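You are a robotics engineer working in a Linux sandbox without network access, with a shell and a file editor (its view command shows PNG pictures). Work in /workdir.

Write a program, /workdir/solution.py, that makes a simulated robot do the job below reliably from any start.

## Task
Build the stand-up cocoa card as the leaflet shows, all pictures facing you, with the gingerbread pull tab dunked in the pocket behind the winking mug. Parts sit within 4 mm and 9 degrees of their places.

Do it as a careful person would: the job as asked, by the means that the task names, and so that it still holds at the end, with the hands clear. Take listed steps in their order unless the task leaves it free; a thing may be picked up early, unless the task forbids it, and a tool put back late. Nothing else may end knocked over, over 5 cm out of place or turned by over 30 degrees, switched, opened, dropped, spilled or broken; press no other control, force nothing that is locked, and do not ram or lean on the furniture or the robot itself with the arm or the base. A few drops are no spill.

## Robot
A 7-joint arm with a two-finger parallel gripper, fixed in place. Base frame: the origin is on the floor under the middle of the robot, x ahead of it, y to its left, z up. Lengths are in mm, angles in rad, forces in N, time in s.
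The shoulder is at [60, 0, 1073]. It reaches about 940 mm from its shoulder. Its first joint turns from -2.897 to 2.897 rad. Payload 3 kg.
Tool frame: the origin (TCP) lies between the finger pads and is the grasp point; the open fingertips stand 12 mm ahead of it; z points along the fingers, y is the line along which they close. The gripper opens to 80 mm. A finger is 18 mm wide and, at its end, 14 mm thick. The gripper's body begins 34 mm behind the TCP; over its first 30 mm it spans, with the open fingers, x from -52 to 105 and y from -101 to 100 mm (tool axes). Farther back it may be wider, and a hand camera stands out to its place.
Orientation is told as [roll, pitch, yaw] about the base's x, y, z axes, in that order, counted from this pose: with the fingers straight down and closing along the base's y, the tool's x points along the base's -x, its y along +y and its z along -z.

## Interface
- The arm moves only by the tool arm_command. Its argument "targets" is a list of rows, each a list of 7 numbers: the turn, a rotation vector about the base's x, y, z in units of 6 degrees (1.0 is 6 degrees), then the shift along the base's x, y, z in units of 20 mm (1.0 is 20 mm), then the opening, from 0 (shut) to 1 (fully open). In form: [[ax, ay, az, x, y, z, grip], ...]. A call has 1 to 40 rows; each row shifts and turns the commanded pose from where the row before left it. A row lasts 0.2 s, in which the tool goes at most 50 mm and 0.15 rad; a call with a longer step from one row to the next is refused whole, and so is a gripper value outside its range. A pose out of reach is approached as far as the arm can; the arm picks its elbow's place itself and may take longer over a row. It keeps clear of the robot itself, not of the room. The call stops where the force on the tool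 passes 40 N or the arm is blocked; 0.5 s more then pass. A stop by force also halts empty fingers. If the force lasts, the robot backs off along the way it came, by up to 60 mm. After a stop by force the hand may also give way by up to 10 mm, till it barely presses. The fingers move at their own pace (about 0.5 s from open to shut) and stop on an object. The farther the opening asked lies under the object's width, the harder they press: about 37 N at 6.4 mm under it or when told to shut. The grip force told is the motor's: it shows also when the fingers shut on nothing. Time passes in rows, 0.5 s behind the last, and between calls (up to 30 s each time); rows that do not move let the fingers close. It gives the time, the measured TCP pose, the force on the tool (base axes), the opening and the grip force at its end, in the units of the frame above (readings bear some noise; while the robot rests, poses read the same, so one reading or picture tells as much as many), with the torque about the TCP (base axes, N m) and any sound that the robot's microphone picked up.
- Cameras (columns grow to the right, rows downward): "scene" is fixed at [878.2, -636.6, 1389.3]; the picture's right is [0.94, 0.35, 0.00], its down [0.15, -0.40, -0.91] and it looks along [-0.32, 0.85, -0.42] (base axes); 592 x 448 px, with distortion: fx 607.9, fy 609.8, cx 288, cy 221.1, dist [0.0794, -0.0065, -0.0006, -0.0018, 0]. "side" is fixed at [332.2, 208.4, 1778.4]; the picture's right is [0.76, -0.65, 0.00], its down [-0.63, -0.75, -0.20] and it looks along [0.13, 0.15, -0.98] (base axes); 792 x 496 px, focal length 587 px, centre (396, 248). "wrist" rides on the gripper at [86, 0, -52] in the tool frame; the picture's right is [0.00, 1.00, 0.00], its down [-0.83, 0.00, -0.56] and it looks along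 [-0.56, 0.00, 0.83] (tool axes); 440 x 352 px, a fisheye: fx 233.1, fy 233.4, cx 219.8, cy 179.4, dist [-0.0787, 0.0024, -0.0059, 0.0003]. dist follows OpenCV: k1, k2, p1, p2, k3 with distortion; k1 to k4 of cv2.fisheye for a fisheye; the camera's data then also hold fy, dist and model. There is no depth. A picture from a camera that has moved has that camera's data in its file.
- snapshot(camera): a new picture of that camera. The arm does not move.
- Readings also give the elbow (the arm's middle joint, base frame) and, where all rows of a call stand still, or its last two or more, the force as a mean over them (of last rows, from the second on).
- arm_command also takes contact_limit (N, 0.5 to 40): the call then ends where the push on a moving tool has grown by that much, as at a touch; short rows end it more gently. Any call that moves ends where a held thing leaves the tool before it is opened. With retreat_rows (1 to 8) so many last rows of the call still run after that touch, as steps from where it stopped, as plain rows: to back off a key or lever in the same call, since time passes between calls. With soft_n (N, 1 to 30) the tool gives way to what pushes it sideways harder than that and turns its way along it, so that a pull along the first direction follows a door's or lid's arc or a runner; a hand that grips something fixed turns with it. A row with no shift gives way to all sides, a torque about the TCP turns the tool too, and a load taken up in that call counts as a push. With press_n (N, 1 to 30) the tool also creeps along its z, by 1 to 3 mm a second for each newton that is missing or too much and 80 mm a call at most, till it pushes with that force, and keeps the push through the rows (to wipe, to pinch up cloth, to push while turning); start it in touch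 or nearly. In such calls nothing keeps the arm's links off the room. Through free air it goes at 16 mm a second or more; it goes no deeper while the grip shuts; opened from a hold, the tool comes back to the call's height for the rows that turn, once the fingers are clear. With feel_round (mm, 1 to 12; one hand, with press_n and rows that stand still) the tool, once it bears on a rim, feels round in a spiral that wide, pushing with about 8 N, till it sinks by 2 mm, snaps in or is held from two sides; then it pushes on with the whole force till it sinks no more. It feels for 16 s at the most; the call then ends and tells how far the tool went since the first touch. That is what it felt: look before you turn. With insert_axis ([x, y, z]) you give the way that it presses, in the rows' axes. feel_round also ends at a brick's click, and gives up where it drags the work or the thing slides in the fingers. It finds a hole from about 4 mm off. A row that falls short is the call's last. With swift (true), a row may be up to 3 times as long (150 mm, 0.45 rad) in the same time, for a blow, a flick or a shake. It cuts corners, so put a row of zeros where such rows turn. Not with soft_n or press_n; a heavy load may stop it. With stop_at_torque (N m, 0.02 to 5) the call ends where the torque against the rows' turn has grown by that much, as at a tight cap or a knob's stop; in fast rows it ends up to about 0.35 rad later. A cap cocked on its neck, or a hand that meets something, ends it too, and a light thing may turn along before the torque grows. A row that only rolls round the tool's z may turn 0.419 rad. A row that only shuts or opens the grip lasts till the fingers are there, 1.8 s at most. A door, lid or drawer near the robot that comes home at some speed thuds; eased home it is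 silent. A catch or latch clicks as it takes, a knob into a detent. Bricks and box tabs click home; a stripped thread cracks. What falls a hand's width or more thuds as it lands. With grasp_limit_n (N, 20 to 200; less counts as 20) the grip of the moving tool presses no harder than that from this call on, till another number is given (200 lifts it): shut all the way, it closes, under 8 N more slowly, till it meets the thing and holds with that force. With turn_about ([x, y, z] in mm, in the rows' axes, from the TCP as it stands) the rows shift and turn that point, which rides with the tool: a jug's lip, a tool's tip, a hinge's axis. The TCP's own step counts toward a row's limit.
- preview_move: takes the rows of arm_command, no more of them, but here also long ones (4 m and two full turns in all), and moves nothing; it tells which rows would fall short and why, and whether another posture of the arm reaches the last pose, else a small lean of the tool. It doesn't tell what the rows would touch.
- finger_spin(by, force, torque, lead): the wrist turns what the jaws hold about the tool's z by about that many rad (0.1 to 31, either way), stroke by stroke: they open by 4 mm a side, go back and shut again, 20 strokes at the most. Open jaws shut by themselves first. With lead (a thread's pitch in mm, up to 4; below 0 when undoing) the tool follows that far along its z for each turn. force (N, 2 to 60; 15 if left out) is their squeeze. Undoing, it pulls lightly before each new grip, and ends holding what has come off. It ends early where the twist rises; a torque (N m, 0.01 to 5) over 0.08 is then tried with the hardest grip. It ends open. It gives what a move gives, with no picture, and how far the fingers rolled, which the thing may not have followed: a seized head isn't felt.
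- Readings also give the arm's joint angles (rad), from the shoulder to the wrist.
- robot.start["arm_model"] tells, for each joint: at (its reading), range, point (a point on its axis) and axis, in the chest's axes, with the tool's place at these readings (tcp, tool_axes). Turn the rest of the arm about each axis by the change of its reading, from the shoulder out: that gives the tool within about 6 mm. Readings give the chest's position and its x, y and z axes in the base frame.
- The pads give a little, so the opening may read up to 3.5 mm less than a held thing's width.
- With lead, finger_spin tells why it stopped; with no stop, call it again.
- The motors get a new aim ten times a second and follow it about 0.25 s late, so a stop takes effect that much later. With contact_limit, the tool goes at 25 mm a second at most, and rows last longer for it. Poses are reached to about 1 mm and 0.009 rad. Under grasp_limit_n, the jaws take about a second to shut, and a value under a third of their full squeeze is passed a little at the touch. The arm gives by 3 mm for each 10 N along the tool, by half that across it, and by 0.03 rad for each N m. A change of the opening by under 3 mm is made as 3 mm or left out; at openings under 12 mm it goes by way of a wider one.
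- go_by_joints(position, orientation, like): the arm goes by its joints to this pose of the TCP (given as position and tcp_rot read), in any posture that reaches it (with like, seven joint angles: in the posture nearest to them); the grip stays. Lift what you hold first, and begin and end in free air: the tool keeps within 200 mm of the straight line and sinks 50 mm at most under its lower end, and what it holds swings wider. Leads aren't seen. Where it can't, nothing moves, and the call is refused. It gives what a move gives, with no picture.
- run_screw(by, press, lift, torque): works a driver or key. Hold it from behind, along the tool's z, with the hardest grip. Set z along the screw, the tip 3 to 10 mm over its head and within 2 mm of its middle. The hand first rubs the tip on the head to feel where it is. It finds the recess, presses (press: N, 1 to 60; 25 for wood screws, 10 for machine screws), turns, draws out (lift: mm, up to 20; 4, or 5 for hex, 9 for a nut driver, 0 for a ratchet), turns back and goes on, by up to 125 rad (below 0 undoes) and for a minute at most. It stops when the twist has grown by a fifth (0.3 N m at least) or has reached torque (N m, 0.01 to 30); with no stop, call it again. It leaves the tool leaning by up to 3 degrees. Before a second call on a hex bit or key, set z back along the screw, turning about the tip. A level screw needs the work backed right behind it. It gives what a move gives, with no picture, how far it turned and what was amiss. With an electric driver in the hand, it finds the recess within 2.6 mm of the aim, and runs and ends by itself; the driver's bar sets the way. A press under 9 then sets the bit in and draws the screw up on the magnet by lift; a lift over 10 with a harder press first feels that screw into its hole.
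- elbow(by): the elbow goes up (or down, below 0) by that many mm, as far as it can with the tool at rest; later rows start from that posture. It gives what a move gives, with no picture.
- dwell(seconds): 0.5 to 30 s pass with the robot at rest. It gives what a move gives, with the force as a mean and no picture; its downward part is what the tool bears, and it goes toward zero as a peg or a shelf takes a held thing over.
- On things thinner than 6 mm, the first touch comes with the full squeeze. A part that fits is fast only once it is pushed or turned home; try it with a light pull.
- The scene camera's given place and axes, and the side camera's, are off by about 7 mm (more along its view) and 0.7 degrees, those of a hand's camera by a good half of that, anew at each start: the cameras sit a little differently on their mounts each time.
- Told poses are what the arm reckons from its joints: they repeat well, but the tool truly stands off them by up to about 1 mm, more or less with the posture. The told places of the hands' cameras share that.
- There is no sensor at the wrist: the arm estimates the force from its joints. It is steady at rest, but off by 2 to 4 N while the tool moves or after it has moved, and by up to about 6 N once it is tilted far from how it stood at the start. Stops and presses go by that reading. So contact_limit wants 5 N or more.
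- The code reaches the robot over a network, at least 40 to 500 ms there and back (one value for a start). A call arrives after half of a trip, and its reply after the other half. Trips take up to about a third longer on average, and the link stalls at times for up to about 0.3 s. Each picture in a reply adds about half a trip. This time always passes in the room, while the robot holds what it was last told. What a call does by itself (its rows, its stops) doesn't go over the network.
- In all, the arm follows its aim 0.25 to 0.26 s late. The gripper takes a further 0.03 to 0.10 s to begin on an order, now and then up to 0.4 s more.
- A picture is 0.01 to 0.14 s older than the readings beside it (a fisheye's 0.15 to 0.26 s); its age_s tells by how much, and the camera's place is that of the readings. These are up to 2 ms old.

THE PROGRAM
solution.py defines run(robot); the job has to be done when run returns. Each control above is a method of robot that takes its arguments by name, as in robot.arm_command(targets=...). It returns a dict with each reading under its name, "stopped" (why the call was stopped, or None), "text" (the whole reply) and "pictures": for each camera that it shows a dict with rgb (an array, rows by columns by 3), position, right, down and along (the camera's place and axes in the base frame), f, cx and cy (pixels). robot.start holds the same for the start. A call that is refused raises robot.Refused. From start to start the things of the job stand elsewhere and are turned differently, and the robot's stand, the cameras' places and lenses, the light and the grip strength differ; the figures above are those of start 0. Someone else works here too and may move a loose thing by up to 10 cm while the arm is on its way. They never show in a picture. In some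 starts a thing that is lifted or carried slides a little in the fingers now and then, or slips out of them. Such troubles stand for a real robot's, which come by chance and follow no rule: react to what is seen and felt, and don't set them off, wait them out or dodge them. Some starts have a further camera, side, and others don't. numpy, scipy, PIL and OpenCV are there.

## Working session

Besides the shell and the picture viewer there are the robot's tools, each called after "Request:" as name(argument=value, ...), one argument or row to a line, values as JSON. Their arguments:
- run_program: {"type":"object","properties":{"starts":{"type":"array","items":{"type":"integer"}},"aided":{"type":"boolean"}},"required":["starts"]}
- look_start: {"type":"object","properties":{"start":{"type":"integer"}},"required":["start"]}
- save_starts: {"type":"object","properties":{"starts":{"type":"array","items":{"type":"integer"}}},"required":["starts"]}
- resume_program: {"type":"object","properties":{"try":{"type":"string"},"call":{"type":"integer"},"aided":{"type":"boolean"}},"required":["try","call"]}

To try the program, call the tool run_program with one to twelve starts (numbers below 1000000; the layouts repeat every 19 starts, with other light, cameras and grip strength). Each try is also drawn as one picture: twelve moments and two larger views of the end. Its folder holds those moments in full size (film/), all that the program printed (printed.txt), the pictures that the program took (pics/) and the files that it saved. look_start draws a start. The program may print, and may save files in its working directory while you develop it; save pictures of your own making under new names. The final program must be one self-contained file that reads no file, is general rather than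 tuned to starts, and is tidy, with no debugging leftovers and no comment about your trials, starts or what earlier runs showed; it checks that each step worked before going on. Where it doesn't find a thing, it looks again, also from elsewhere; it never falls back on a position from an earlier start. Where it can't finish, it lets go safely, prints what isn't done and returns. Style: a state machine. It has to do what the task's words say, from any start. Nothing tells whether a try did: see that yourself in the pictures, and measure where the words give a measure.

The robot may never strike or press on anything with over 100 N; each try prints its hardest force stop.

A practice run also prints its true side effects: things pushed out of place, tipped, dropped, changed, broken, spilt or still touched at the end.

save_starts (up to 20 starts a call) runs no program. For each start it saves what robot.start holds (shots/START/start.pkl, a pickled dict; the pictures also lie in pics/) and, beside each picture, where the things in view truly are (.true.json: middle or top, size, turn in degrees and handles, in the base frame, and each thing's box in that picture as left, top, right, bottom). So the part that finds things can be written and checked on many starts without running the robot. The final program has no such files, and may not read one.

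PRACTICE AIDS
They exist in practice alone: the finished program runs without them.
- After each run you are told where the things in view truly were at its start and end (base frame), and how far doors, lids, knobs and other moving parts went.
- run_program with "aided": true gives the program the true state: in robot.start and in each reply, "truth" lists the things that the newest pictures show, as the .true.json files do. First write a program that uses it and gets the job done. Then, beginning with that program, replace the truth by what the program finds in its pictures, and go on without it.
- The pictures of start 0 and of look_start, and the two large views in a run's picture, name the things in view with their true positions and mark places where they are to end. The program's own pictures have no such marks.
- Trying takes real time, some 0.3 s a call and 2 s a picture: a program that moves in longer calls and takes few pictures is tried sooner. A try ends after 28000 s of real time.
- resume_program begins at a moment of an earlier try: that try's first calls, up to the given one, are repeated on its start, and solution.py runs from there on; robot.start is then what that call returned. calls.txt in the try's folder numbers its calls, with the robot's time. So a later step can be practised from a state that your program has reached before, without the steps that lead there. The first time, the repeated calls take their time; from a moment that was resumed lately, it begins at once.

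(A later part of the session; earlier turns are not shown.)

```bash
cd /workdir && ls && diff -r src bak/src_049; wc -l src/*; cat build.py
```

```text
ba.py
bak
bt.sh
build.py
cal4.pkl
cases.pkl
core.py
core_old.py
dev_ban.py
dev_bd.py
dev_cfg.py
dev_drag.py
dev_drop.py
dev_ins.py
dev_log.py
dev_reh.py
dev_res.py
dev_roll.py
dev_shots.py
dev_survey.py
dev_trace.py
dev_wig.py
ds.py
ed.py
ends.py
exp5.py
fc.py
fcases
fm.pkl
fm.py
fm2.py
fm3.py
fm4.py
fmd
lg.py
lib.py
lm.py
m.png
mkres.py
ortho.py
ov.py
ov2.py
pics
poses.pkl
pt.py
rep.py
replay.py
rp.py
rt.sh
runs
shots
solution.py
src
start0
sv.pkl
sv.py
t1.py
t10.py
t11.py
t12.py
t13.py
t14.py
t15.py
t16.py
t17.py
t18.py
t19.py
t2.py
t20.py
t21.py
t22.py
t23.py
t24.py
t25.py
t26.py
t27.py
t28.py
t29.py
t3.py
t30.py
t31.py
t32.py
t4.py
t5.py
t6.py
t7.py
t8.py
t9.py
tb.py
tr.sh
v
x1.py
x2.py
xlib.py
diff -r src/h_job.py bak/src_049/h_job.py
441,444c441
<         """Goes along a free lane rather than over the other parts, and to the base from its front.
< 
<         The backdrop comes from the side, leaning forward: behind the base the hand couldn't pick it up.
<         """
---
>         """Goes along a free lane rather than over the other parts, and to the base from its front."""
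450,455c447,449
<         stops = stops[0 if abs(u) > 135 else 2:]
<         if self.part is self.backdrop:
<             leaning = pose(rotation=turn("x", 5 - self.grip.put_lean)) @ over
<             stops = [(u, v, leaning), (*over[:2, 3], leaning)] if v > 0 else []
<         for u, v, tool in stops:
<             self.travel(pose((u, v, self.here[2, 3]), tool[:3, :3]), passing=True)
---
>         if self.part is not self.backdrop:
>             for u, v, tool in stops[0 if abs(u) > 135 else 2:]:
>                 self.travel(pose((u, v, self.here[2, 3]), tool[:3, :3]), passing=True)
    18 src/a_head.py
   210 src/b_kit.py
   128 src/c_geom.py
   303 src/d_view.py
   133 src/e_parts.py
   180 src/e_stray.py
    55 src/f_arm.py
   306 src/g_plan.py
   718 src/h_job.py
  2051 total
import sys,glob
dev=sys.argv[1:] 
src=''.join(open(f).read() for f in sorted(glob.glob('/workdir/src/[a-y]_*.py')))
open('/workdir/core.py','w').write(src)
open('/workdir/solution.py','w').write(src+''.join('\n\n'+open(f).read() for f in dev))
```

```bash
cd /workdir && cat src/h_job.py
```

```text
# --------------------------------------------------------------------------------------------
# The job
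# --------------------------------------------------------------------------------------------

class State(Enum):
    LOCATE = auto()     # find the kit
    SURVEY = auto()     # find the parts in their racks
    CHOOSE = auto()     # go on to the leaflet's next step
    SPOT = auto()       # see that the part still stands in its rack
    TAKE = auto()       # draw it out of where it stands
    DRAW_NEAR = auto()  # pull the board a little nearer, if the part is out of reach
    CARRY = auto()      # bring it over its place
    PUT = auto()        # feel it into its slot
    DUNK = auto()       # dunk the pull tab in the mug's pocket
    HANG = auto()       # hang the banner on the backdrop
    TILT = auto()       # lean the backdrop forward for that
    CHECK = auto()      # see whether the part sits
    SEARCH = auto()     # look for a part that has fallen or isn't where it should be
    TOPPLE = auto()     # lay it flat, if it stands so that it can't be taken
    SLIDE = auto()      # slide it till its top stands out over the table's edge
    SCOOP = auto()      # take it there by its faces
    ROLL = auto()       # or, for the banner, tip it upright over the board's edge
    GIVE_UP = auto()    # leave the part and go on without it
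    INSPECT = auto()    # look the whole card over
    LEAVE = auto()      # take the hand away
    HALT = auto()       # let go and stop, where the arm can't go on safely
    DONE = auto()


RECOVERIES = (State.TOPPLE, State.SLIDE, State.SCOOP, State.ROLL)


class Stuck(Exception):
    """The step can't be done."""


class Astray(Exception):
    """The kit isn't where it was thought to be."""


class Bumped(Astray):
    """The hand has met something on its way."""


class Slipped(Exception):
    """The part has left the fingers."""


def fits(misfit):
    return misfit is not None and np.linalg.norm(misfit) < 3


class Job:
    def __init__(self, robot):
        self.arm = Arm(robot)
        self.sight = Sight(invert(self.arm.pose) @ View(robot.start["pictures"]["wrist"]).told)
        self.overviews = []         # the views from above that the kit was found in
        self.parts = leaflet_parts()
        self.named = {part.name: part for part in self.parts}
        self.backdrop = self.named["backdrop"]
        self.placed = []
        self.undone = {}            # why parts were given up, by their names
        self.part = self.goal = self.grip = None
        self.holding = False
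        self.drift = np.zeros(6)    # how the tool truly stands off its told pose
        self.trim = np.eye(4)       # what an aim needs on top for the tool truly to get there
        self.tries = Counter()
        self.after_locating = State.SURVEY
        self.headroom = 0.0         # the least height to travel at
        self.likely = None          # the pose that a lost part is expected in
        self.shaken = False         # whether something has fallen since the last step
        self.table_edge = None      # the v of the table's front edge

    def attempt(self, what, limit):
        """Counts a try at something. Gives the number of tries before it."""
        self.tries[what] += 1
        if self.tries[what] > limit:
            raise Stuck(f"{what} didn't work in {limit} tries")
        return self.tries[what] - 1

    # ---- what is where -------------------------------------------------------------------

    @property
    def here(self):
        return invert(self.sight.kit) @ self.arm.pose @ nudge(self.drift)

    @property
    def held(self):
        """The pose of the part in the fingers."""
        return self.here @ invert(self.grip.hold)

    @property
    def waiting(self):
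        return [part for part in self.parts if part not in self.placed and part.name not in self.undone]

    @property
    def rolls(self):
        """Whether the lying part would roll over if it were slid off the board."""
        return self.part.rides and apply(self.part.pose, self.part.middle)[1] > BOARD[2]

    def standing(self, *without):
        without += (self.part,) * self.holding
        return [part for part in self.parts if part.foot is not None and part not in without]

    def room(self, *without):
        return Room(self.arm, self.sight.kit, self.standing(*without))

    def holds(self, part):
        return abs(self.arm.width - part.thickness + 0.4) < 1.3

    def home(self, height, aside=(0, 0, 0)):
        """The tool's pose with the held part so high above its goal, along its lean."""
        home = self.part.pose_at(self.goal, self.grip.put_lean)
        return shifted(home @ self.grip.hold, home[:3, 2] * height + aside)

    @property
    def left(self):
        """How far the held part still has to go down."""
        return (self.here - self.home(0))[2, 3]

    def mouth(self):
        """How far the slot or edge that the part has to meet lies off the straight way to its goal."""
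        part, host = self.part, self.named.get(self.part.host)
        leading = apply(self.home(part.sunk) @ invert(self.grip.hold), (0, 0, part.lowest))
        if host is None:
            return (self.goal - leading - (0, 0.3, 0)) * (0, 1, 0)
        if part.rides:
            return (apply(host.pose, (0, 0, host.height)) - leading) * (0, 1, 0)
        return (apply(host.pose, (0, host.faces[1], host.pocket[1][1])) - leading) * (1, 1, 0)

    # ---- moving --------------------------------------------------------------------------

    def go(self, target, opening=None, **options):
        """Goes straight to a pose. Tells whether nothing stopped the tool."""
        arrived = self.arm.move(self.sight.kit @ target @ self.trim, opening, **options)
        if self.holding and not self.holds(self.part):
            raise Slipped
        return arrived

    def shift(self, by, **options):
        aim = invert(self.sight.kit) @ self.arm.aim @ invert(self.trim)
        return self.go(shifted(aim, by), **options)

    def travel(self, target, opening=None, passing=False):
        """Goes over everything to a pose, or in passing only above it. The opening changes on the way."""
        self.trim, self.drift = np.eye(4), np.zeros(6)
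        if abs(hand_yaw(target) - hand_yaw(self.here)) > 150:
            self.travel(hand_pose(blend(self.here, target, 0.5)[:3, 3], yaw=-90), passing=True)
        start = invert(self.sight.kit) @ self.arm.aim
        cargo = (self.part, self.grip.hold) if self.holding else ()
        way = self.room().way(start, target, max(self.arm.width, opening or 0), self.headroom, *cargo)
        for waypoint, previous in zip(way[:2] if passing else way, [start] + way):
            if np.abs(waypoint - previous).max() > 0.02 or waypoint is way[1]:
                if not self.go(waypoint, None if waypoint is way[0] else opening, rest=1):
                    raise Bumped

    def align(self, target, point=(0, 0, 0)):
        """Brings a point that rides with the tool to where it is when the tool is at the target."""
        for gain in (1.0, 0.6, 0.5, 0.5):
            miss = np.abs(apply(self.here, point) - apply(target, point))
            if (miss < (0.8, 0.4, 1.2)).all():
                break
            self.trim = blend(self.trim, invert(self.here) @ invert(self.sight.kit) @ self.arm.aim, gain)
            self.go(target, rest=1)

    def straddle(self, part, grip):
        """Lowers the open fingers round a standing part. Tells whether they met nothing."""
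        stance = part.stance(grip.take_lean)
        tool = stance @ grip.hold
        hover = shifted(tool, stance[:3, 2] * (part.height - grip.hold[2, 3] + 22))
        self.travel(hover, taking_opening(part, grip.take_lean))
        self.note_lean(self.look(), part)
        self.align(hover)
        if not self.go(tool, pace=4, contact_limit=7):
            self.go(hover, pace=6)
            return False
        self.align(tool)
        return True

    def pinch(self):
        """Shuts the fingers, gently on a hollow part. Tells whether they have the part."""
        self.arm.set_grip(0, grasp_limit_n=20 if self.part.thickness > 2 else 200)
        return self.holds(self.part)

    def withdraw(self, part, grip):
        """Opens the fingers and lifts them clear of a standing part."""
        self.holding = False
        self.arm.set_grip(max(self.arm.opening, part.thickness + 9))
        self.shift((0, 0, part.height - grip.hold[2, 3] + 26), pace=8)

    def steady(self, part, lean):
        """Brings a standing part to a lean, with the fingers loosely round it."""
        room = self.room(part)
        grip = room.plan_grip(part, part.foot)
        if grip is None or not self.straddle(part, grip):
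            return
        tool = room.reachable(pose((part.stance(lean) @ grip.hold)[:3, 3], self.here[:3, :3]))
        self.go(tool, pace=3, rest=1)
        self.align(tool)
        askew = abs(np.arcsin(tool[2, 1]) + np.radians(lean))
        self.arm.set_grip(part.thickness + 1.5 + 17 * askew)
        part.lean = lean
        self.withdraw(part, grip)

    def straighten(self, part, lean, play, tries=3):
        """Steadies a standing part till its top is within some mm of where it is at this lean.

        Tells whether it is.
        """
        while abs(np.radians(part.lean - lean)) * part.height > play:
            if not tries:
                return False
            self.steady(part, lean)
            self.look_from_above(part)
            tries -= 1
        return True

    def stroke(self, stroke):
        """Does a stroke, and gives the move that the hand made in it."""
        start, press = stroke.poses[0], stroke.press
        hover = shifted(start, max(45 - start[2, 3], 20) * UP)
        self.travel(hover, stroke.opening)
        self.look()
        self.align(hover)
        touched = not self.go(shifted(start, -8 * press * UP), pace=2, contact_limit=5)
        begin = self.here
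        for tool in stroke.poses if touched == press else []:
            if press:
                lift = min(max((begin - start)[2, 3], -1.5), (begin - tool)[2, 3])
                tool = shifted(tool, (lift - 2.7) * UP)
            if not self.go(tool, pace=2.5, spin=0.05, contact_limit=stroke.force):
                break
            if stroke.exact:
                self.align(tool)
        move = self.here @ invert(begin)
        self.shift(20 * UP, pace=5)
        return move

    def lose(self, likely):
        """Forgets where the part stands, to look for it round a likely pose."""
        self.holding, self.part.foot, self.likely, self.shaken = False, None, likely, True
        return State.SEARCH

    def let_go(self, lean):
        """Leaves the held part at its goal, at this lean."""
        part, grip = self.part, self.grip
        self.holding = False
        part.stand(self.goal, lean)
        back = (part.pose @ grip.hold - self.home(0))[1, 3]
        if abs(back) > 0.5:
            self.arm.set_grip(part.thickness + 3.5)
            self.shift((0, back + np.sign(back), 0), pace=2, rest=1)
        self.withdraw(part, grip)

    # ---- looking -------------------------------------------------------------------------

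    def look(self):
        """A view from where the tool stands, fitted to the kit."""
        blocks = [part.block(part.pose) for part in self.standing()]
        if self.holding:
            blocks.append(self.part.block(self.held))
        view = self.arm.view()
        view.screens = grown(blocks, 2)
        u, v, _ = self.here[:3, 3]
        if not self.sight.follow(view, at_base=abs(u) < 150 and v > -100):
            raise Astray
        self.drift = view.drift
        return view

    def look_from(self, tool, opening, backwards=(0, 0, 5)):
        """A view from a pose, or from as little farther back as leaves the hand room."""
        room = self.room()
        tool = room.reachable(tool)
        while room.hand_clearance(tool, opening) < 11:
            tool = room.reachable(shifted(tool, backwards))
        self.travel(tool, opening)
        return self.look()

    def look_from_front(self, u, v, z):
        return self.look_from(hand_pose((u, v - 15, z), lean=15, yaw=-90), 80, (0, -3, 5))

    def look_from_above(self, part):
        self.note_lean(self.look_from(hand_pose(part.foot + (-15, -8, part.height + 28)), 40), part)

    def look_round(self, spot):
        """Views of a spot from four sides, from higher than the lost part could stand."""
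        around = ground(np.add(spot[:2], mesh([-60, 0, 60], [-60, 0, 60]))).max()
        above = np.array([spot[0], max(spot[1], BOARD[2] - 20), around + self.part.height + 70])
        yaws = sorted((0, -60, -120, -180), reverse=bool(hand_yaw(self.here) > -90))
        return [self.look_from(hand_pose(above + 20 * turn("z", yaw)[:, 0], yaw=yaw), 80) for yaw in yaws]

    def note_lean(self, view, part):
        lean = None if part.rides or part.loose is not None else measure_lean(self.sight, view, part)
        if lean is not None:
            part.lean = lean
        if part.portrait is not None:
            learn_face(self.sight, part)
            part.portrait = None

    def misfit(self, view, part):
        """How far the part's print is off its place in a view from the front; None if not seen."""
        if part.rides:
            host = self.named[part.host]
            part.foot[1], part.lean = apply(host.pose, (0, 0.4, host.height - 6))[1], host.lean
        blocks = [other.block(other.pose) for other in self.standing(part)]
        (du, dz), score = match_face(self.sight, view, part, blocks)
        misfit = np.array([du, 0, dz])
        return misfit if score > (0.35 if fits(misfit) else 0.55) else None

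    def measure_misfit(self, part):
        """Looks how far the part is off its place: from the front, and if in doubt from elsewhere."""
        misfits = []
        for u, z in ((0, 0), (-25, 15), (25, 30)):
            view = self.look_from_front(*part.foot + (u, 0, z + part.height / 2 + 65))
            misfits.append(self.misfit(view, part))
            if fits(misfits[-1]):
                break
            self.look_from_above(self.named[part.host] if part.rides else part)
        return min((misfit for misfit in misfits if misfit is not None), key=np.linalg.norm, default=None)

    def to_brink(self):
        """For the lying part: the turn (degrees) and the shift that put its top over the table's edge.

        The wrist can lean far enough there only somewhat to the right of the robot.
        """
        part, lying = self.part, self.part.pose
        askew = np.degrees(np.arctan2(-lying[0, 2], -lying[1, 2]))
        if self.table_edge is None:
            return askew, None
        u, v, _ = apply(lying, part.middle)
        least = min(invert(self.sight.kit)[0, 3] + 130, 115)
        overhang = min(0.68 * (part.height - part.spread(2)[:, 2].mean()), 20)
        top = apply(lying, part.handle)
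        return askew, np.array([np.clip(u, least, 115 if v > -165 else 350) - u,
< truncated lines 335-414 >
...   if grip is None:
            return State.DRAW_NEAR if part.loose is None else State.TOPPLE
        if not self.straddle(part, grip):
            return self.lose(part.pose)
        if not self.pinch():
            self.withdraw(part, grip)
            return self.lose(part.pose)
        gripped = part.stance(grip.take_lean)
        grip.hold = shifted(grip.hold, (invert(gripped) @ self.here - grip.hold)[:3, 3] * (1, 0, 1))
        self.holding = True
        if self.shift(gripped[:3, 2] * (part.sunk + 8), pace=2.5, contact_limit=8):
            return State.CARRY
        self.go(gripped @ grip.hold, pace=2, contact_limit=8)
        self.withdraw(part, grip)
        part.most_lean = np.clip(grip.take_lean - 1, 2, part.most_lean)
        return State.TAKE if part.loose is None else self.lose(part.pose)

    def draw_near(self):
        self.attempt("bringing the board within reach", 2)
        stroke = self.room().plan_draw(self.part)
        if stroke is None:
            raise Stuck("it is out of reach")
        self.stroke(stroke)
        self.after_locating = State.TAKE
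        return State.LOCATE

    def carry(self):
        """Goes along a free lane rather than over the other parts, and to the base from its front.

        The backdrop comes from the side, leaning forward: behind the base the hand couldn't pick it up.
        """
        over = self.home(self.part.sunk + 9, self.mouth())
        u, v, z = self.here[:3, 3]
        passed = [part for part in self.standing() if 150 < part.foot[0] * np.sign(u) < abs(u) + 40]
        lane = np.clip(min([v] + [part.foot[1] - 0.6 * (part.foot[2] + part.height) for part in passed]), *LANES)
        stops = [(u, lane, self.here), (np.clip(u, -135, 135), lane, self.here), (over[0, 3], LANES[1], over)]
        stops = stops[0 if abs(u) > 135 else 2:]
        if self.part is self.backdrop:
            leaning = pose(rotation=turn("x", 5 - self.grip.put_lean)) @ over
            stops = [(u, v, leaning), (*over[:2, 3], leaning)] if v > 0 else []
        for u, v, tool in stops:
            self.travel(pose((u, v, self.here[2, 3]), tool[:3, :3]), passing=True)
        self.travel(over)
        return State.HANG if self.part.rides else State.DUNK if self.part.host else State.PUT

    def put(self):
        part, grip = self.part, self.grip
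        before = self.attempt(f"putting in the {part.name}", 6)
        self.look()
        aside = self.mouth() + ((0, 0, 0), (0, 0, 0), (0, -1.5, 0), (0, 1.5, 0), (2, 0, 0), (-2, 0, 0))[before]
        over = self.home(part.sunk + 9, aside)
        self.align(over, apply(invert(grip.hold), (0, 0, part.lowest)))
        self.go(self.home(-2, aside), pace=1.5, contact_limit=5)
        touch = self.left
        if touch > 0.4 * part.sunk:
            self.arm.feel_in(-(self.sight.kit @ self.held)[:3, 2])
        if self.left < max(0.65 * part.sunk, touch - 6):
            self.let_go(4.0 if part is self.backdrop else 0.0)
            return State.CHECK
        self.go(shifted(self.here, (0, 0, part.sunk + 9 - self.left)), pace=3, rest=1)
        # It may have slid in the fingers; a touch beside the slot tells how low it hangs.
        beside = aside - (0, 6, 0)
        self.go(self.home(part.sunk + 9, beside), rest=1)
        self.go(self.home(part.sunk - 5, beside), pace=1.5, contact_limit=5)
        grip.hold = shifted(grip.hold, (0, 0, self.left - part.sunk))
        self.go(self.home(part.sunk + 9, beside), pace=3)
        self.go(self.home(part.sunk + 9, self.mouth()), rest=1)
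        return State.PUT

    def dunk(self):
        """Lowers the pull tab behind the mug, draws it against the mug's back, and lets that guide it in."""
        part = self.part
        before = self.attempt("dunking the pull tab", 6)
        self.look()
        tip = apply(invert(self.grip.hold), (0, 0, part.lowest))
        behind = self.mouth() + ((0, 2, -2)[before % 3], -1, 0)
        self.align(self.home(part.sunk + 9, behind), tip)
        if not self.go(self.home(part.sunk + 3.5, behind), pace=1.5, contact_limit=5):
            self.shift(4 * UP, pace=2, rest=1)
        height = self.left
        against = (behind[0], self.goal[1] - 2 - apply(self.home(height), tip)[1], 0)
        self.go(self.home(height, against), pace=2, rest=1)
        if self.go(self.home(height - 8, against), pace=1.5, contact_limit=5):
            self.go(self.home(-2, (behind[0], 1, 0)), pace=1.5, contact_limit=8)
        if self.left < height - 13:
            self.let_go(0.0)
            return State.CHECK
        self.go(self.home(height + 6, against), pace=3, rest=1)
        self.go(self.home(height + 6, behind), rest=1)
        return State.DUNK

    def hang(self):
        """Hooks the banner's longer front over the backdrop, lets that lean on it, and lowers it."""
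        part, backdrop = self.part, self.backdrop
        self.note_lean(self.look(), backdrop)
        if backdrop.lean < 3.3:
            return State.TILT
        before = self.attempt("hanging the banner", 6)
        ahead, against = self.mouth() - (0, (1.8, 0.7, 3)[before % 3], 0), self.mouth() + (0, 4, 0)
        self.align(self.home(part.sunk + 9, ahead), apply(invert(self.grip.hold), (0, 0, 0)))
        self.go(self.home(9, ahead), pace=1.5, contact_limit=5)
        touch = self.left
        self.go(self.home(touch + 2.5, ahead), pace=2, rest=1)
        self.go(self.home(touch + 2.5, against), pace=2, rest=1)
        self.go(self.home(-1, against), pace=1.5, contact_limit=6)
        if self.left < max(6.5, touch - 7):
            upright = self.home(self.left + 0.5)
            self.go(upright, pace=1.5, rest=1)
            self.align(upright)
            backdrop.lean = 0.0
            self.note_lean(self.look(), backdrop)
            if abs(backdrop.lean) < 2:  # it has come along, so the banner is on it
                part.stand(self.goal)
                self.withdraw(part, self.grip)
                return State.CHECK
        self.shift((part.sunk + 9 - self.left) * UP, pace=4, rest=1)
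        return State.HANG

    def tilt(self):
        """Draws the backdrop's top forward with the held banner, and goes back over it."""
        self.attempt("leaning the backdrop", 8)
        behind, ahead = (0, 17, 0), (0, -3, 0)
        for height, aside in ((27, behind), (14, behind), (14, ahead), (27, ahead)):
            self.go(self.home(height, aside), pace=3, contact_limit=6)
        self.backdrop.lean = 6.0
        self.go(self.home(27, self.mouth()), rest=1)
        return State.HANG

    def check(self):
        part = self.part
        self.arm.set_grip(24)
        self.note_lean(self.look(), part)
        if part.rides:
            self.look_from_above(self.backdrop)
        misfit = self.measure_misfit(part)
        if not fits(misfit):
            self.attempt(f"seating the {part.name}", 4)
            if misfit is None:
                return self.lose(part.pose)
            part.stand(part.foot + misfit, part.lean)
            return State.TAKE
        if part is self.backdrop:
            self.straighten(part, 5.0, 2.5)     # leaning forward, it is ready for the banner
        elif part.host is None:
            self.straighten(part, 0.0, 6)
        self.placed.append(part)
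        return State.CHOOSE

    def search(self):
        """Looks round where the part was last, then all over the board, and decides how to take it."""
        part, part.foot = self.part, None
        self.attempt(f"picking up the {part.name}", 24)
        expected = apply(self.likely, part.middle)
        elsewhere = sorted(mesh([-260, -90, 90, 260], [-150, 0], [0]).reshape(-1, 3),
                           key=lambda spot: np.linalg.norm(spot - expected))
        for spot in [expected] + elsewhere:
            views = self.look_round(spot)
            where, evidence = find_loose(Scene(self.sight, views, self.standing()), part, spot, self.likely)
            if evidence > (0.2 if part.apart(where, self.likely) < 12 else 0.75):
                break
        else:
            raise Stuck("it fell and wasn't found")
        middle = apply(where, part.middle)
        if np.linalg.norm((middle - spot)[:2]) > 50:
            return self.lose(where)
        part.lie(where)
        if part.apart(where, pose(self.goal)) < 3:
            part.stand(self.goal, part.lean)
            return State.CHECK
        if abs(part.lean) < 40:
            return State.TAKE if where[2, 2] > 0.7 else State.TOPPLE
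        if self.rolls:
            return State.ROLL if self.room(part).plan_roll(part) else State.SLIDE
        over_table = [view for view in views if self.sight.camera(view)[1, 3] > APRON[2] + 10]
        self.table_edge = find_table_edge(self.sight, over_table, middle[0]) if spot[1] < -125 else None
        askew, shift = self.to_brink()
        ready = shift is not None and abs(askew) < 10 and shift[0] < 15 and -2.5 < shift[1] < 4
        return State.SCOOP if ready else State.SLIDE

    def topple(self):
        stroke = self.room(self.part).plan_topple(self.part)
        if stroke is None:
            raise Stuck("it fell where the hand has no room")
        return self.lose(self.stroke(stroke) @ self.part.pose)

    def slide(self):
        """Draws the part out into the open, turns its top towards the table's edge, and draws it there."""
        part, room, stroke = self.part, self.room(self.part), None
        middle = apply(part.pose, part.middle)
        askew, shift = self.to_brink()
        on_table = shift is not None and middle[1] < BOARD[2]
        if self.rolls:
            askew, shift = askew - np.copysign(180, askew), None
        if shift is None or abs(askew) > 9:
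            shift = np.r_[(np.clip(middle[0], -60, 60), self.table_edge + 20) if on_table else CLEARING, 0]
            shift[:2] -= middle[:2]
            if np.linalg.norm(shift) < 40 and abs(part.lean) > 70:
                stroke = room.plan_twist(part, shift, askew)
        elif shift[1] < -25:
            shift[1] += 4   # it may skid as it drops off the board
        stroke = stroke or room.plan_drag(part, shift) or room.plan_drag(part, unit(shift) * 30, step=15)
        if stroke is None:
            raise Stuck("it fell where the hand has no room")
        return self.lose(self.stroke(stroke) @ part.pose)

    def scoop(self):
        """Puts one finger under the overhanging top, lifts that till the part lies along it, and grips."""
        part, lying, opening = self.part, self.part.pose, self.part.thickness + 28
        rotation = hand_pose((0, 0, 0), lean=60, yaw=-180)[:3, :3]
        _, across, along = rotation.T
        top, tail = apply(lying, [part.handle, (0, np.mean(part.faces), part.lowest)])
        depth = min((self.table_edge - top[1] + 2) / along[1], 19)
        under = pose(top - (part.thickness / 2 + 3) * UP + across * opening / 2 + along * (depth - FINGERTIP), rotation)
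        self.travel(shifted(under, (0, -35, 60)), opening)
        self.go(shifted(under, (0, -35, 0)), pace=10)
        if not self.go(under, pace=2, contact_limit=5):
            self.shift((0, -1.5, 0))
        depth += (self.here - under)[1, 3] / along[1]
        rise = (tail - top)[2] - (part.height - part.lowest) * along[2] + 4 - across[2] * (opening - part.thickness) / 2
        self.shift(rise * UP, pace=2, contact_limit=8)
        if not self.pinch():
            self.arm.set_grip(opening)
            self.shift(-rise * UP, pace=2, contact_limit=5)
            self.shift((0, -35, 0), pace=3)
            return self.lose(lying)
        raised = Rotation.align_vectors([across], [lying[:3, 1] * np.sign(lying[2, 1])])[0].as_matrix() @ lying[:3, :3]
        self.grip = Grip(pose(part.handle + (FINGERTIP - depth) * UP, raised.T @ rotation), 0.0, 0.0)
        self.holding = True
        self.shift(50 * UP, pace=6)
        return State.CARRY

    def roll(self):
        part, lying = self.part, self.part.pose
        for stroke in self.room(part).plan_roll(part):
            self.stroke(stroke)
        foot = (apply(lying, part.middle)[0], BOARD[2] - part.thickness / 2, BOARD[4])
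        part.lie(pose(foot, turn("z", 0 if lying[2, 1] < 0 else 180)))
        return State.TAKE

    def give_up(self):
        """Sets a held part down in the clearing."""
        if self.holding:
            self.travel(pose((*CLEARING, 40)) @ self.grip.hold)
            self.shift(-45 * UP, pace=2, contact_limit=5)
            self.withdraw(self.part, self.grip)
            self.part.lie(self.held @ pose(-26 * UP))
        return State.CHOOSE

    def inspect(self):
        """Sets the backdrop upright and looks whether every part still sits."""
        self.part = None
        if self.backdrop in self.placed:
            self.look_from_above(self.backdrop)
            if not self.straighten(self.backdrop, 0.0, 3, tries=8):
                self.undone[self.backdrop.name] = "it doesn't stay upright"
        views = [self.look_from_front(u, -10, 150) for u in (-70, 0, 70)]
        for part in self.placed:
            view = min(views, key=lambda view: abs(self.sight.camera(view)[0, 3] - part.foot[0]))
            if not fits(self.misfit(view, part)) and not fits(self.measure_misfit(part)):
                self.undone[part.name] = "it wasn't seen to sit at its place"
        return State.LEAVE

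    def leave(self):
        self.travel(hand_pose((*CLEARING, 230)), 40)
        return State.DONE

    def halt(self):
        arm = self.arm
        if self.holding:
            arm.move(shifted(arm.aim, -200 * UP), pace=5, contact_limit=5)
            arm.set_grip(self.part.thickness + 12)
        arm.move(shifted(arm.aim, max(arm.robot.start["position"][2] - arm.aim[2, 3], 0) * UP), pace=10)
        self.undone.update({part.name: "the arm couldn't go on safely" for part in self.waiting})
        return State.DONE

    def step(self, state):
        """Does what a state asks, and gives the next one."""
        try:
            return getattr(self, state.name.lower())()
        except Slipped:
            return self.lose(self.held) if self.part in self.waiting else State.CHOOSE
        except Astray as trouble:
            if isinstance(trouble, Bumped):
                self.tries["bumps"] += 1
                self.headroom = self.here[2, 3] + 40
            if self.holding and state is not State.GIVE_UP:
                state = State.CARRY
            self.after_locating = State.SEARCH if state in RECOVERIES else state
            return State.HALT if self.tries["bumps"] > 2 else State.LOCATE
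        except Stuck as reason:
            if state is State.LOCATE:
                return State.HALT
            self.undone[self.part.name] = reason
            return State.GIVE_UP

    def run(self):
        state = State.LOCATE
        while state is not State.DONE:
            state = self.step(state)
        for name, reason in self.undone.items():
            print(f"Not done: the {name} ({reason}).")


def run(robot):
    Job(robot).run()
```

```bash
cd /workdir && cp bak/src_049/* src/ && sed -n 330,420p src/h_job.py
```

```text
        u, v, _ = apply(lying, part.middle)
        least = min(invert(self.sight.kit)[0, 3] + 130, 115)
        overhang = min(0.68 * (part.height - part.spread(2)[:, 2].mean()), 20)
        top = apply(lying, part.handle)
        return askew, np.array([np.clip(u, least, 115 if v > -165 else 350) - u,
                                self.table_edge - overhang - top[1], 0])

    # ---- states --------------------------------------------------------------------------

    def locate(self):
        """Finds the kit roughly in wide views, then well from above."""
        sight, arm, first = self.sight, self.arm, not self.overviews
        before = self.attempt("finding the kit", 8)
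        if before:
            up = shifted(arm.aim, (0, 0, max(arm.robot.start["position"][2] - arm.aim[2, 3], 0)))
            arm.move(up, pace=10)
            arm.move(pose(arm.shoulder) @ pose(rotation=turn("z", 12 * (-1) ** before))
                     @ pose(-arm.shoulder) @ up, rest=1)
        views = [arm.view(camera) for camera in arm.robot.start["pictures"]]
        sight.kit, _ = search_board(views, [view.told for view in views], (400, 0), 900,
                                    np.arange(600, 901, 20), np.arange(-180, 180, 5), 10)
        self.trim, self.drift, views = np.eye(4), np.zeros(6), []
        for position, yaw in (((-190, -70, 230), -90), ((190, -90, 230), -90), ((-40, -70, 230), 0)):
            self.go(hand_pose(position, yaw=yaw), None if self.holding else 80 if yaw else 22, rest=1)
            views.append(arm.view())
        if first:
            sight.find_fingers(views)
        yaw = np.degrees(np.arctan2(sight.kit[1, 0], sight.kit[0, 0]))
        sight.kit, _ = search_board(views, [view.told @ nudge(sight.mount_error) for view in views],
                                    sight.kit[:2, 3], 60, sight.kit[2, 3] + np.arange(-60, 61, 5),
                                    yaw + np.arange(-6, 6.1, 1.5), 4)
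        if not sight.fit_kit(views, (6, 4, 3, 2), CALIBRATING if first else FINDING_AGAIN):
            return State.LOCATE
        self.overviews = views
        return self.after_locating

    def survey(self):
        """Finds the parts that still stand in the racks."""
        def row(rack, z, offsets, back_off=0, height=112):
            u, v = np.mean(rack[:2]) + aside, np.mean(rack[2:4])
            return rack[0], rack[1], v, z, [self.look_from_front(u + du, v - back_off, height + abs(aside))
                                            for du in offsets]

        banner = self.named["banner"]
        for aside in (0, 20, -20):
            groups = [([self.backdrop], [row(BACKDROP_RACK, BACKDROP_RACK[5], [0], 65, 150)]),
                      ([part for part in self.parts if not part.long],
                       [row(rack, rack[5], (-55, 55)) for rack in CARD_RACKS]),
                      ([banner], [row(BANNER_BLADE, BANNER_BLADE[5] - banner.sunk, [0], 20)])]
            views = [view for _, rows in groups for *_, row_views in rows for view in row_views]
            for view in views:
                view.drift = np.zeros(6)
            self.sight.fit_kit(self.overviews + views, (5, 4, 3, 2), CALIBRATING)
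            for parts, rows in groups:
                find_parts(self.sight, rows, parts)
            if all(part.foot is not None for part in self.parts):
                break
        self.undone.update({part.name: "it wasn't found" for part in self.parts if part.foot is None})
        if self.backdrop in self.waiting:
            self.steady(self.backdrop, -5.0)    # leaning back, it is out of the hand's way
        return State.CHOOSE

    def choose(self):
        if not self.waiting:
            return State.INSPECT
        if self.shaken and self.backdrop in self.waiting[1:]:
            self.look_from_above(self.backdrop)
            self.straighten(self.backdrop, -5.0, 6)
        self.part, self.shaken = self.waiting[0], False
        self.goal = np.array(self.part.place, float)
        if self.part.host in self.undone:
            raise Stuck(f"the {self.part.host} is missing")
        return State.SPOT

    def spot(self):
        part, (u, v, z), half = self.part, self.part.foot, self.part.shoulder
        view = self.look_from_front(u, v - half / 2, 108 + half / 3)
        find_parts(self.sight, [(u - half, u + half, v, z, [view])], [part])
        return State.TAKE if part.foot is not None else self.lose(pose((u, v, z)))

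    def take(self):
        part, host = self.part, self.named.get(self.part.host)
        self.attempt(f"taking the {part.name}", 10)
        grip = self.grip = self.room(part, part.rides and host).plan_grip(part, self.goal)
        if grip is None:
            return State.DRAW_NEAR if part.loose is None else State.TOPPLE
        if not self.straddle(part, grip):
            return self.lose(part.pose)
        if not self.pinch():
            self.withdraw(part, grip)
            return self.lose(part.pose)
```

```bash
cd /workdir && cat src/a_head.py && cat src/g_plan.py
```

```text
"""Builds the stand-up cocoa card as its leaflet shows.

Places are told in the kit's frame, in mm: the origin lies on the green board under the middle
of the stepped base, u runs to the right as one faces the card, v runs away, z up. Poses are
4 x 4 matrices. Where the kit stands, and where each part stands in it, is found in pictures.
"""
import itertools
from collections import Counter
from dataclasses import dataclass
from enum import Enum, auto

import cv2
import numpy as np
from scipy.ndimage import gaussian_filter, gaussian_filter1d
from scipy.optimize import linear_sum_assignment, linprog
from scipy.spatial import cKDTree
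from scipy.spatial.transform import Rotation

# --------------------------------------------------------------------------------------------
# Planning grips and ways
# --------------------------------------------------------------------------------------------

@dataclass
class Grip:
    hold: np.ndarray    # the tool's pose in the part's frame
    take_lean: float    # how the part leans as it is drawn out
    put_lean: float     # and as it is put in


@dataclass
class Stroke:
    """A move of the fingertips: they come down at the first of the poses and go through the others."""
    poses: list
    press: bool = True      # whether they press on the thing, or push it from the side
    force: float = 20.0     # the most that they may push with
    opening: float = 0.0
    exact: bool = False     # whether each pose has to be met closely


def taking_opening(part, lean):
    """An opening that goes round the part however it rocks, for a grip at this lean."""
    askew = abs(lean if part.loose is None else lean - part.lean)
    return min(part.thickness + 7 + 2 * (part.height - part.pivot) * np.radians(6 + askew), 80)


class Room:
    """What the hand has to keep clear of, and how far the arm reaches; in the kit's frame."""

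    def __init__(self, arm, kit, parts):
        self.arm, self.kit = arm, kit
        tops = [mesh(np.linspace(left, right, int((right - left) / 6) + 2),
                     np.linspace(front, back, int((back - front) / 6) + 2), [top]).reshape(-1, 3)
                for left, right, front, back, _, top in FIXTURES]
        self.points = np.vstack(tops + [apply(part.pose, part.points()) for part in parts])

    def slack(self, tool):
        return self.arm.slack(self.kit @ tool)

    def reachable(self, tool):
        """The pose, leaned towards the robot about the fingertips if it's too far as it is."""
        for lean in range(0, 31):
            leaned = pose(tool[:3, 3], turn("x", lean) @ tool[:3, :3])
            if self.slack(leaned) > 7:
                break
        return leaned

    def clearance(self, frame, blocks):
        """How far blocks, given in a frame, stay from everything."""
        corners = apply(frame, blocks[:, list(itertools.product((0, 1), (2, 3), (4, 5)))])
        points = apply(invert(frame), self.points)
        for axis in (2, 0, 1):
            points = points[(points[:, axis] > blocks[:, 2 * axis].min() - 13)
                            & (points[:, axis] < blocks[:, 2 * axis + 1].max() + 13)]
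        return min(gap(points, blocks) - 1, (corners[..., 2] - np.minimum(ground(corners), 0)).min(), 12)

    def hand_clearance(self, tool, opening, astride=False):
        """Astride lets something other than the part stand between the fingers."""
        between = [] if astride else [(-9, 9, -opening / 2, opening / 2, -7, 12)]
        return self.clearance(tool, np.vstack([hand_blocks(opening)] + between))

    def way(self, start, end, opening, lowest, part=None, hold=None):
        """Poses to go up to, across to and down to, with the hand and the part that it holds."""
        def clear(tool):
            if part is not None:
                low, high = part.bounds
                block = [low[0], high[0], *part.faces, part.lowest - 6.5, high[1]]
                if self.clearance(tool @ invert(hold), np.array([block])) < 10:
                    return False
            return self.hand_clearance(tool, opening) > 10

        count = int(np.linalg.norm((end - start)[:3, 3]) / 15) + 8
        for height in max(start[2, 3], end[2, 3], lowest) + np.arange(0, 250, 10):
            up, over = (self.reachable(shifted(tool, (0, 0, height - tool[2, 3]))) for tool in (start, end))
            if all(clear(blend(up, over, share)) for share in np.linspace(0, 1, count)):
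                break
        return [up, over, end]

    def plan_grip(self, part, goal):
        """The best grip that takes the part from where it stands to the goal, or None."""
        def strain(tool, opening):
            slack = min(self.slack(tool), self.slack(shifted(tool, (0, 0, part.sunk + 10))))
            clearance = self.hand_clearance(tool, opening, part.rides) if slack > 4 else 0
            if clearance < 1 or not -225 < hand_yaw(tool) < 35:
                return np.inf
            return 3 * (max(14 - slack, 0) / 10) ** 2 + 3 * (max(4.5 - clearance, 0) / 3.5) ** 2

        def best_lean(hold, choices):
            best = np.inf, 0.0
            for cost, lean, where, opening in choices:
                if cost < best[0]:
                    best = min(best, (cost + strain(where @ hold, opening), lean))
            return best

        leans = [((lean / 4) ** 2, lean) for lean in np.arange(part.most_lean + 0.1)]
        puts = [(cost, lean, part.pose_at(goal, lean), part.thickness + 8) for cost, lean in leans]
        if part.loose is not None:
            leans = [((by / 12) ** 2, part.lean + by) for by in (0, 5, -5, 10, -10, 17, -17, 24, -24)
                     if abs(part.lean + by) <= max(abs(part.lean), 12)]
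        takes = [(cost, lean, part.stance(lean), taking_opening(part, lean)) for cost, lean in leans]
        best_cost, best = 14.0, None
        own = part.rim()
        for cost, hold in grip_choices(part):
            if cost >= best_cost:
                break
            if gap(apply(invert(hold), own), hand_blocks(0)[-3:]) < 4:
                continue
            taking, take_lean = best_lean(hold, takes)
            if cost + taking < best_cost:
                putting, put_lean = best_lean(hold, puts)
                if cost + taking + putting < best_cost:
                    best_cost, best = cost + taking + putting, Grip(hold, take_lean, put_lean)
        return best

    def may_stroke(self, tool, opening=0.0):
        """Whether the hand has room and reach at a pose where its fingertips are close to things."""
        tips = apply(tool, FINGERTIPS + np.sign(FINGERTIPS) * (2.5, 2.5 + opening / 2, 0))
        blocks = hand_blocks(opening)
        blocks[:2, 5] -= 5
        return ((tips[:, 2] > ground(tips) - 0.5).all() and self.slack(shifted(tool, 25 * UP)) > 4
                and self.clearance(tool, blocks) > 2.5)

    def free_length(self, tool, way, most):
        """How far, up to the most, the shut hand can go along a way."""
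        lengths = np.linspace(0, most, int(most / 8) + 2)
        free = list(itertools.takewhile(lambda length: self.may_stroke(shifted(tool, way * length)), lengths))
        return max(free, default=0.0)

    def plan_draw(self, part):
        """A pull behind a card rack that draws the board nearer at the part's end; or None."""
        spots = [np.array([u, back + 15, 4]) for left, right, _, back, _, _ in CARD_RACKS
                 for u in np.arange(left + 15, right - 10, 20)]
        spots.sort(key=lambda spot: abs(spot[0] - part.foot[0]))
        for spot, (_, rotation) in itertools.product(spots, HAND_TURNS):
            start = touching(spot, rotation)
            if self.may_stroke(start):
                return Stroke([start, shifted(start, (0, -45, 0))], press=False, force=25)
        return None

    def plan_topple(self, part):
        """A push that lays a steep part down, or else takes it off what it leans on; or None."""
        points = apply(part.pose, part.spread(3))
        high, low = points[:, 2].max() - 7, points[:, 2].min() + 5
        across = unit(part.pose[:3, 1] * (1, 1, 0))
        along = np.cross(across, UP)
        wanted = unit(np.r_[CLEARING, 0] - part.foot) / 2 - (0, 1, 0)
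        for axis, level in ((across, high), (along, high), (along, (high + low) / 2), (along, low)):
            band = points[np.abs(points[:, 2] - level - 4) < 6]
            spot = np.r_[band[:, :2].mean(axis=0), level]
            ways = sorted((axis, -axis), key=lambda way: -way @ wanted)
            for way, (_, rotation) in itertools.product(ways, HAND_TURNS):
                if way @ part.pose[:3, 2] > 0.3:
                    continue    # that would only push it against what it leans on
                tool = touching(spot, rotation)
                behind = 5 - ((points[points[:, 2] > level - 2] - spot) @ way).min()
                jutting = (tool[:3, 3] - spot) @ way + np.abs(way @ rotation) @ (9, 14, 4)
                start = shifted(tool, -way * (jutting + behind))
                length = behind + min(((points - spot) @ way).max() + 14, 50)
                if self.free_length(start, way, length) == length:
                    return Stroke([start, shifted(start, way * length)], press=False, force=6)
        return None

    def plan_drag(self, part, shift, step=2):
        """A stroke that presses on a lying part and takes it as far along a shift as can be; or None.

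        The part isn't drawn against anything that stands higher than it lies by more than the step.
        """
        points = apply(part.pose, part.spread(3))
        things = self.points[self.points[:, 2] > ground(self.points) + 1]
        near = cKDTree(np.vstack([things, (0, 0, 1000)]))

        def slides(way, length):
            moved = points + way * length
            rising = ground(moved) > np.maximum(points[:, 2] + step, ground(points))
            return not rising.any() and near.query(moved)[0].min() > min(near.query(points)[0].min() - 1, 3)

        def gain(way, length):
            return np.linalg.norm(shift) - np.linalg.norm(shift - way * length)

        ways = []
        for way in [unit(shift)] + [turn("z", angle)[:, 0] for angle in range(0, 360, 30)]:
            lengths = np.linspace(0, way @ shift, 30) if way @ shift > 0 else []
            free = list(itertools.takewhile(lambda length: slides(way, length), lengths))
            ways.append((way, max(free, default=0.0)))
        turns = sorted(((cost + unsteadiness(rotation, part.pose[:3, 1]), rotation) for cost, rotation in HAND_TURNS),
                       key=lambda choice: choice[0])
        best_worth, best = min(np.linalg.norm(shift) / 8, 3), None
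        for way, most in sorted(ways, key=lambda item: -gain(*item))[:4]:
            for (doubt, spot), (cost, rotation) in itertools.product(pressing_spots(part, way * most), turns):
                if gain(way, most) / (1 + doubt + cost) > best_worth:
                    start = pressing(touching(spot, rotation), points, part.thickness)
                    length = self.free_length(start, way, most)
                    if gain(way, length) / (1 + doubt + cost) > best_worth:
                        best_worth, best = gain(way, length) / (1 + doubt + cost), (start, way * length)
        return best and self.follow_ground(*best, points, part.thickness)

    def follow_ground(self, start, shift, points, thickness):
        """A drag that sinks as the part under it does, and ends soon after that drops off an edge."""
        poses, dropped = [start], 0
        for by in np.linspace(0 * shift, shift, int(np.linalg.norm(shift) / 4) + 2)[1:]:
            level = shifted(start, by + (poses[-1] - start)[2, 3] * UP)
            tool = pressing(level, points + by, thickness)
            dropped += dropped > 0 or (level - tool)[2, 3] > 3.2
            tool = level if dropped else tool
            if dropped > 3 or not self.may_stroke(tool):
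                break
            poses.append(tool)
        bends = np.abs(np.diff([tool[2, 3] for tool in poses], 2)) > 0.05
        return Stroke([start] + list(itertools.compress(poses[1:-1], bends)) + poses[-1:])

    def plan_roll(self, part):
        """Strokes that stand a part up on the table, if it lies before the board's edge with its top away.

        They push it halfway over the edge, tip it there, and push its foot against the board's side.
        The paths are those of the fingertips' edge: how far behind the board's edge, and how high.
        """
        def stroke(side, *path):
            poses = [hand_pose((u, BOARD[2] + back + 9 * side, FINGERTIP + height), yaw=-90) for back, height in path]
            return Stroke(poses, press=False, opening=60, exact=True)

        u, v, z = apply(part.pose, part.middle)
        behind = v - BOARD[2] + part.height / 2 + 4 + 44 * abs(part.pose[0, 2])
        low = BOARD[4] + 1.7
        strokes = [stroke(1, (behind, 2), (12, 2), (10, 2), (12, 2)),
                   stroke(-1, (-6.5, 9), (-7.3, 2), (-7.5, -8), (-11, -8)),
                   stroke(-1, (-26, low), (-8, low), (-11, low))]
        ready = part.pose[1, 2] > 0.95 and z < part.thickness and abs(u) < 85 and v > BOARD[2] + 3
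        return strokes if ready and self.may_stroke(strokes[0].poses[0], 60) else []

    def plan_twist(self, part, shift, angle):
        """A stroke with a finger on each end of a flat part that turns it; or None."""
        low, high = part.bounds
        length, axis = max((high[0] - low[0], 0), (high[1] - part.lowest, 2))
        opening = np.clip(length - 22, 14, 70)
        middle = apply(part.pose, part.middle + (0, np.mean(part.faces), 0)) + UP * (FINGERTIP + part.thickness / 2)
        along = np.degrees(np.arctan2(*part.pose[1::-1, axis])) - 90
        yaws = [yaw for yaw in along + np.arange(-2, 2) * 180 if -215 < yaw < 25]
        twists = [(yaw, np.clip(yaw + by, -215, 25) - yaw, by) for yaw in yaws
                  for by in np.array([angle, angle - np.sign(angle) * 360]) / 0.83]    # it lags behind
        for yaw, twist, _ in sorted(twists, key=lambda item: abs(item[2] - item[1]) + abs(item[2]) / 10):
            poses = [hand_pose(middle + shift * share, yaw=yaw + twist * share) for share in np.linspace(0, 1, 13)]
            if all(self.may_stroke(tool, opening) for tool in poses):
                return Stroke(poses[::4], opening=opening)
        return None


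# The ways to hold the hand for a stroke, each with a cost.
HAND_TURNS = sorted((((abs(lean - 2) + abs(tilt - 1)) / 100 + abs(yaw + 80) / 1000,
                      hand_pose((0, 0, 0), tilt, lean, yaw)[:3, :3])
                     for yaw in (-90, 0, -180) for lean in (0, 15, 24, 33, -15) for tilt in (0, 15, -15)),
                    key=lambda choice: choice[0])


def unsteadiness(rotation, normal):
    """The cost of pressing on a face other than by the pads' edge; flat fingertips slip and chatter."""
    pitch, roll, _ = np.abs(normal @ rotation)
    return 3 * max(0.25 - pitch, 0) + roll


def pressing(tool, points, thickness):
    """The pose, raised or lowered till the fingertips press a part with these points on the ground."""
    borne = points[points[:, 1] > APRON[2]] - tool[:3, 3]
    corners = FINGERTIPS @ tool[:3, :3].T
    # The unknowns are the two slopes and the height of the part's underside, and the tool's height.
    rows = np.vstack([np.insert(-borne[:, :2], [2, 2], (-1, 0), axis=1),
                      np.insert(corners[:, :2], [2, 2], (1, -1), axis=1)])
    limits = np.r_[-ground(borne + tool[:3, 3]), corners[:, 2] - thickness]
    height = linprog((0, 0, 0, 1), rows, limits, bounds=[(-1, 1), (-1, 1), (-50, 100), (-50, 100)]).fun
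    return shifted(tool, (height - tool[2, 3]) * UP)


def pressing_spots(part, shift):
    """Lists (doubt, point) on a lying part to drag it by: first where it is wide and borne, and trails."""
    own = part.spread(3)
    points = apply(part.pose, own)
    around = np.linalg.norm(own[:, None] - own, axis=2) < 7
    doubts = (2 * (1 - around.sum(axis=1) / around.sum(axis=1).max()) + points @ unit(shift) / 60
              + np.abs(points[:, 2] - ground(points)) / 8 - points[:, 2] / 30)
    doubts[points[:, 1] + min(shift[1], 0) < APRON[2] + 5] = np.inf
    chosen = []
    for k in np.argsort(doubts):
        if doubts[k] < doubts.min() + 1.5 and all(np.linalg.norm(own[k] - own[j]) > 7 for j in chosen):
            chosen.append(k)
    return [(doubts[k] - doubts.min(), points[k]) for k in chosen[:7]]


def grip_choices(part):
    """Lists (cost, tool's pose in the part's frame): first those that hold well and stand straight."""
    low, high = part.bounds
    across = np.linspace(low[0] - 4, high[0] + 4, min(int((high[0] - low[0]) / 3) + 3, 25))
    places = mesh(across, np.arange(high[1] - 15, high[1] + 7, 1.0)).reshape(-1, 2)
    pad = mesh(np.arange(-7.5, 7.6, 1.5), [0], np.arange(-5, 11.1, 1.6)).reshape(-1, 3)
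    choices = []
    for tilt in (0, 6, -6, 12, -12, 18, 24, 30, 36, 43, 50):
        spots = places[:, None] + apply(hand_pose((0, 0, 0), tilt), pad)[:, ::2]
        area, area_if_slid = (2.4 * part.covers(spots + (0, slide), part.pocket).sum(axis=1) for slide in (0, 7))
        costs = (5 * np.maximum(1 - area / 170, 0) + 3 * np.maximum(1 - area_if_slid / 110, 0)
                 + abs(tilt) / 20 + np.abs(places[:, 0]) / 60 + (high[1] - places[:, 1]) / 100)
        tips = places[:, 1] + apply(hand_pose((0, 0, 0), tilt), [(-9, 0, 12), (9, 0, 12)])[:, 2].min()
        fit = (area > 45) & (tips > 5)
        choices += [(cost, hand_pose((u, np.mean(part.faces), z), tilt))
                    for cost, (u, z) in zip(costs[fit], places[fit])]
    return sorted(choices, key=lambda choice: choice[0])
```

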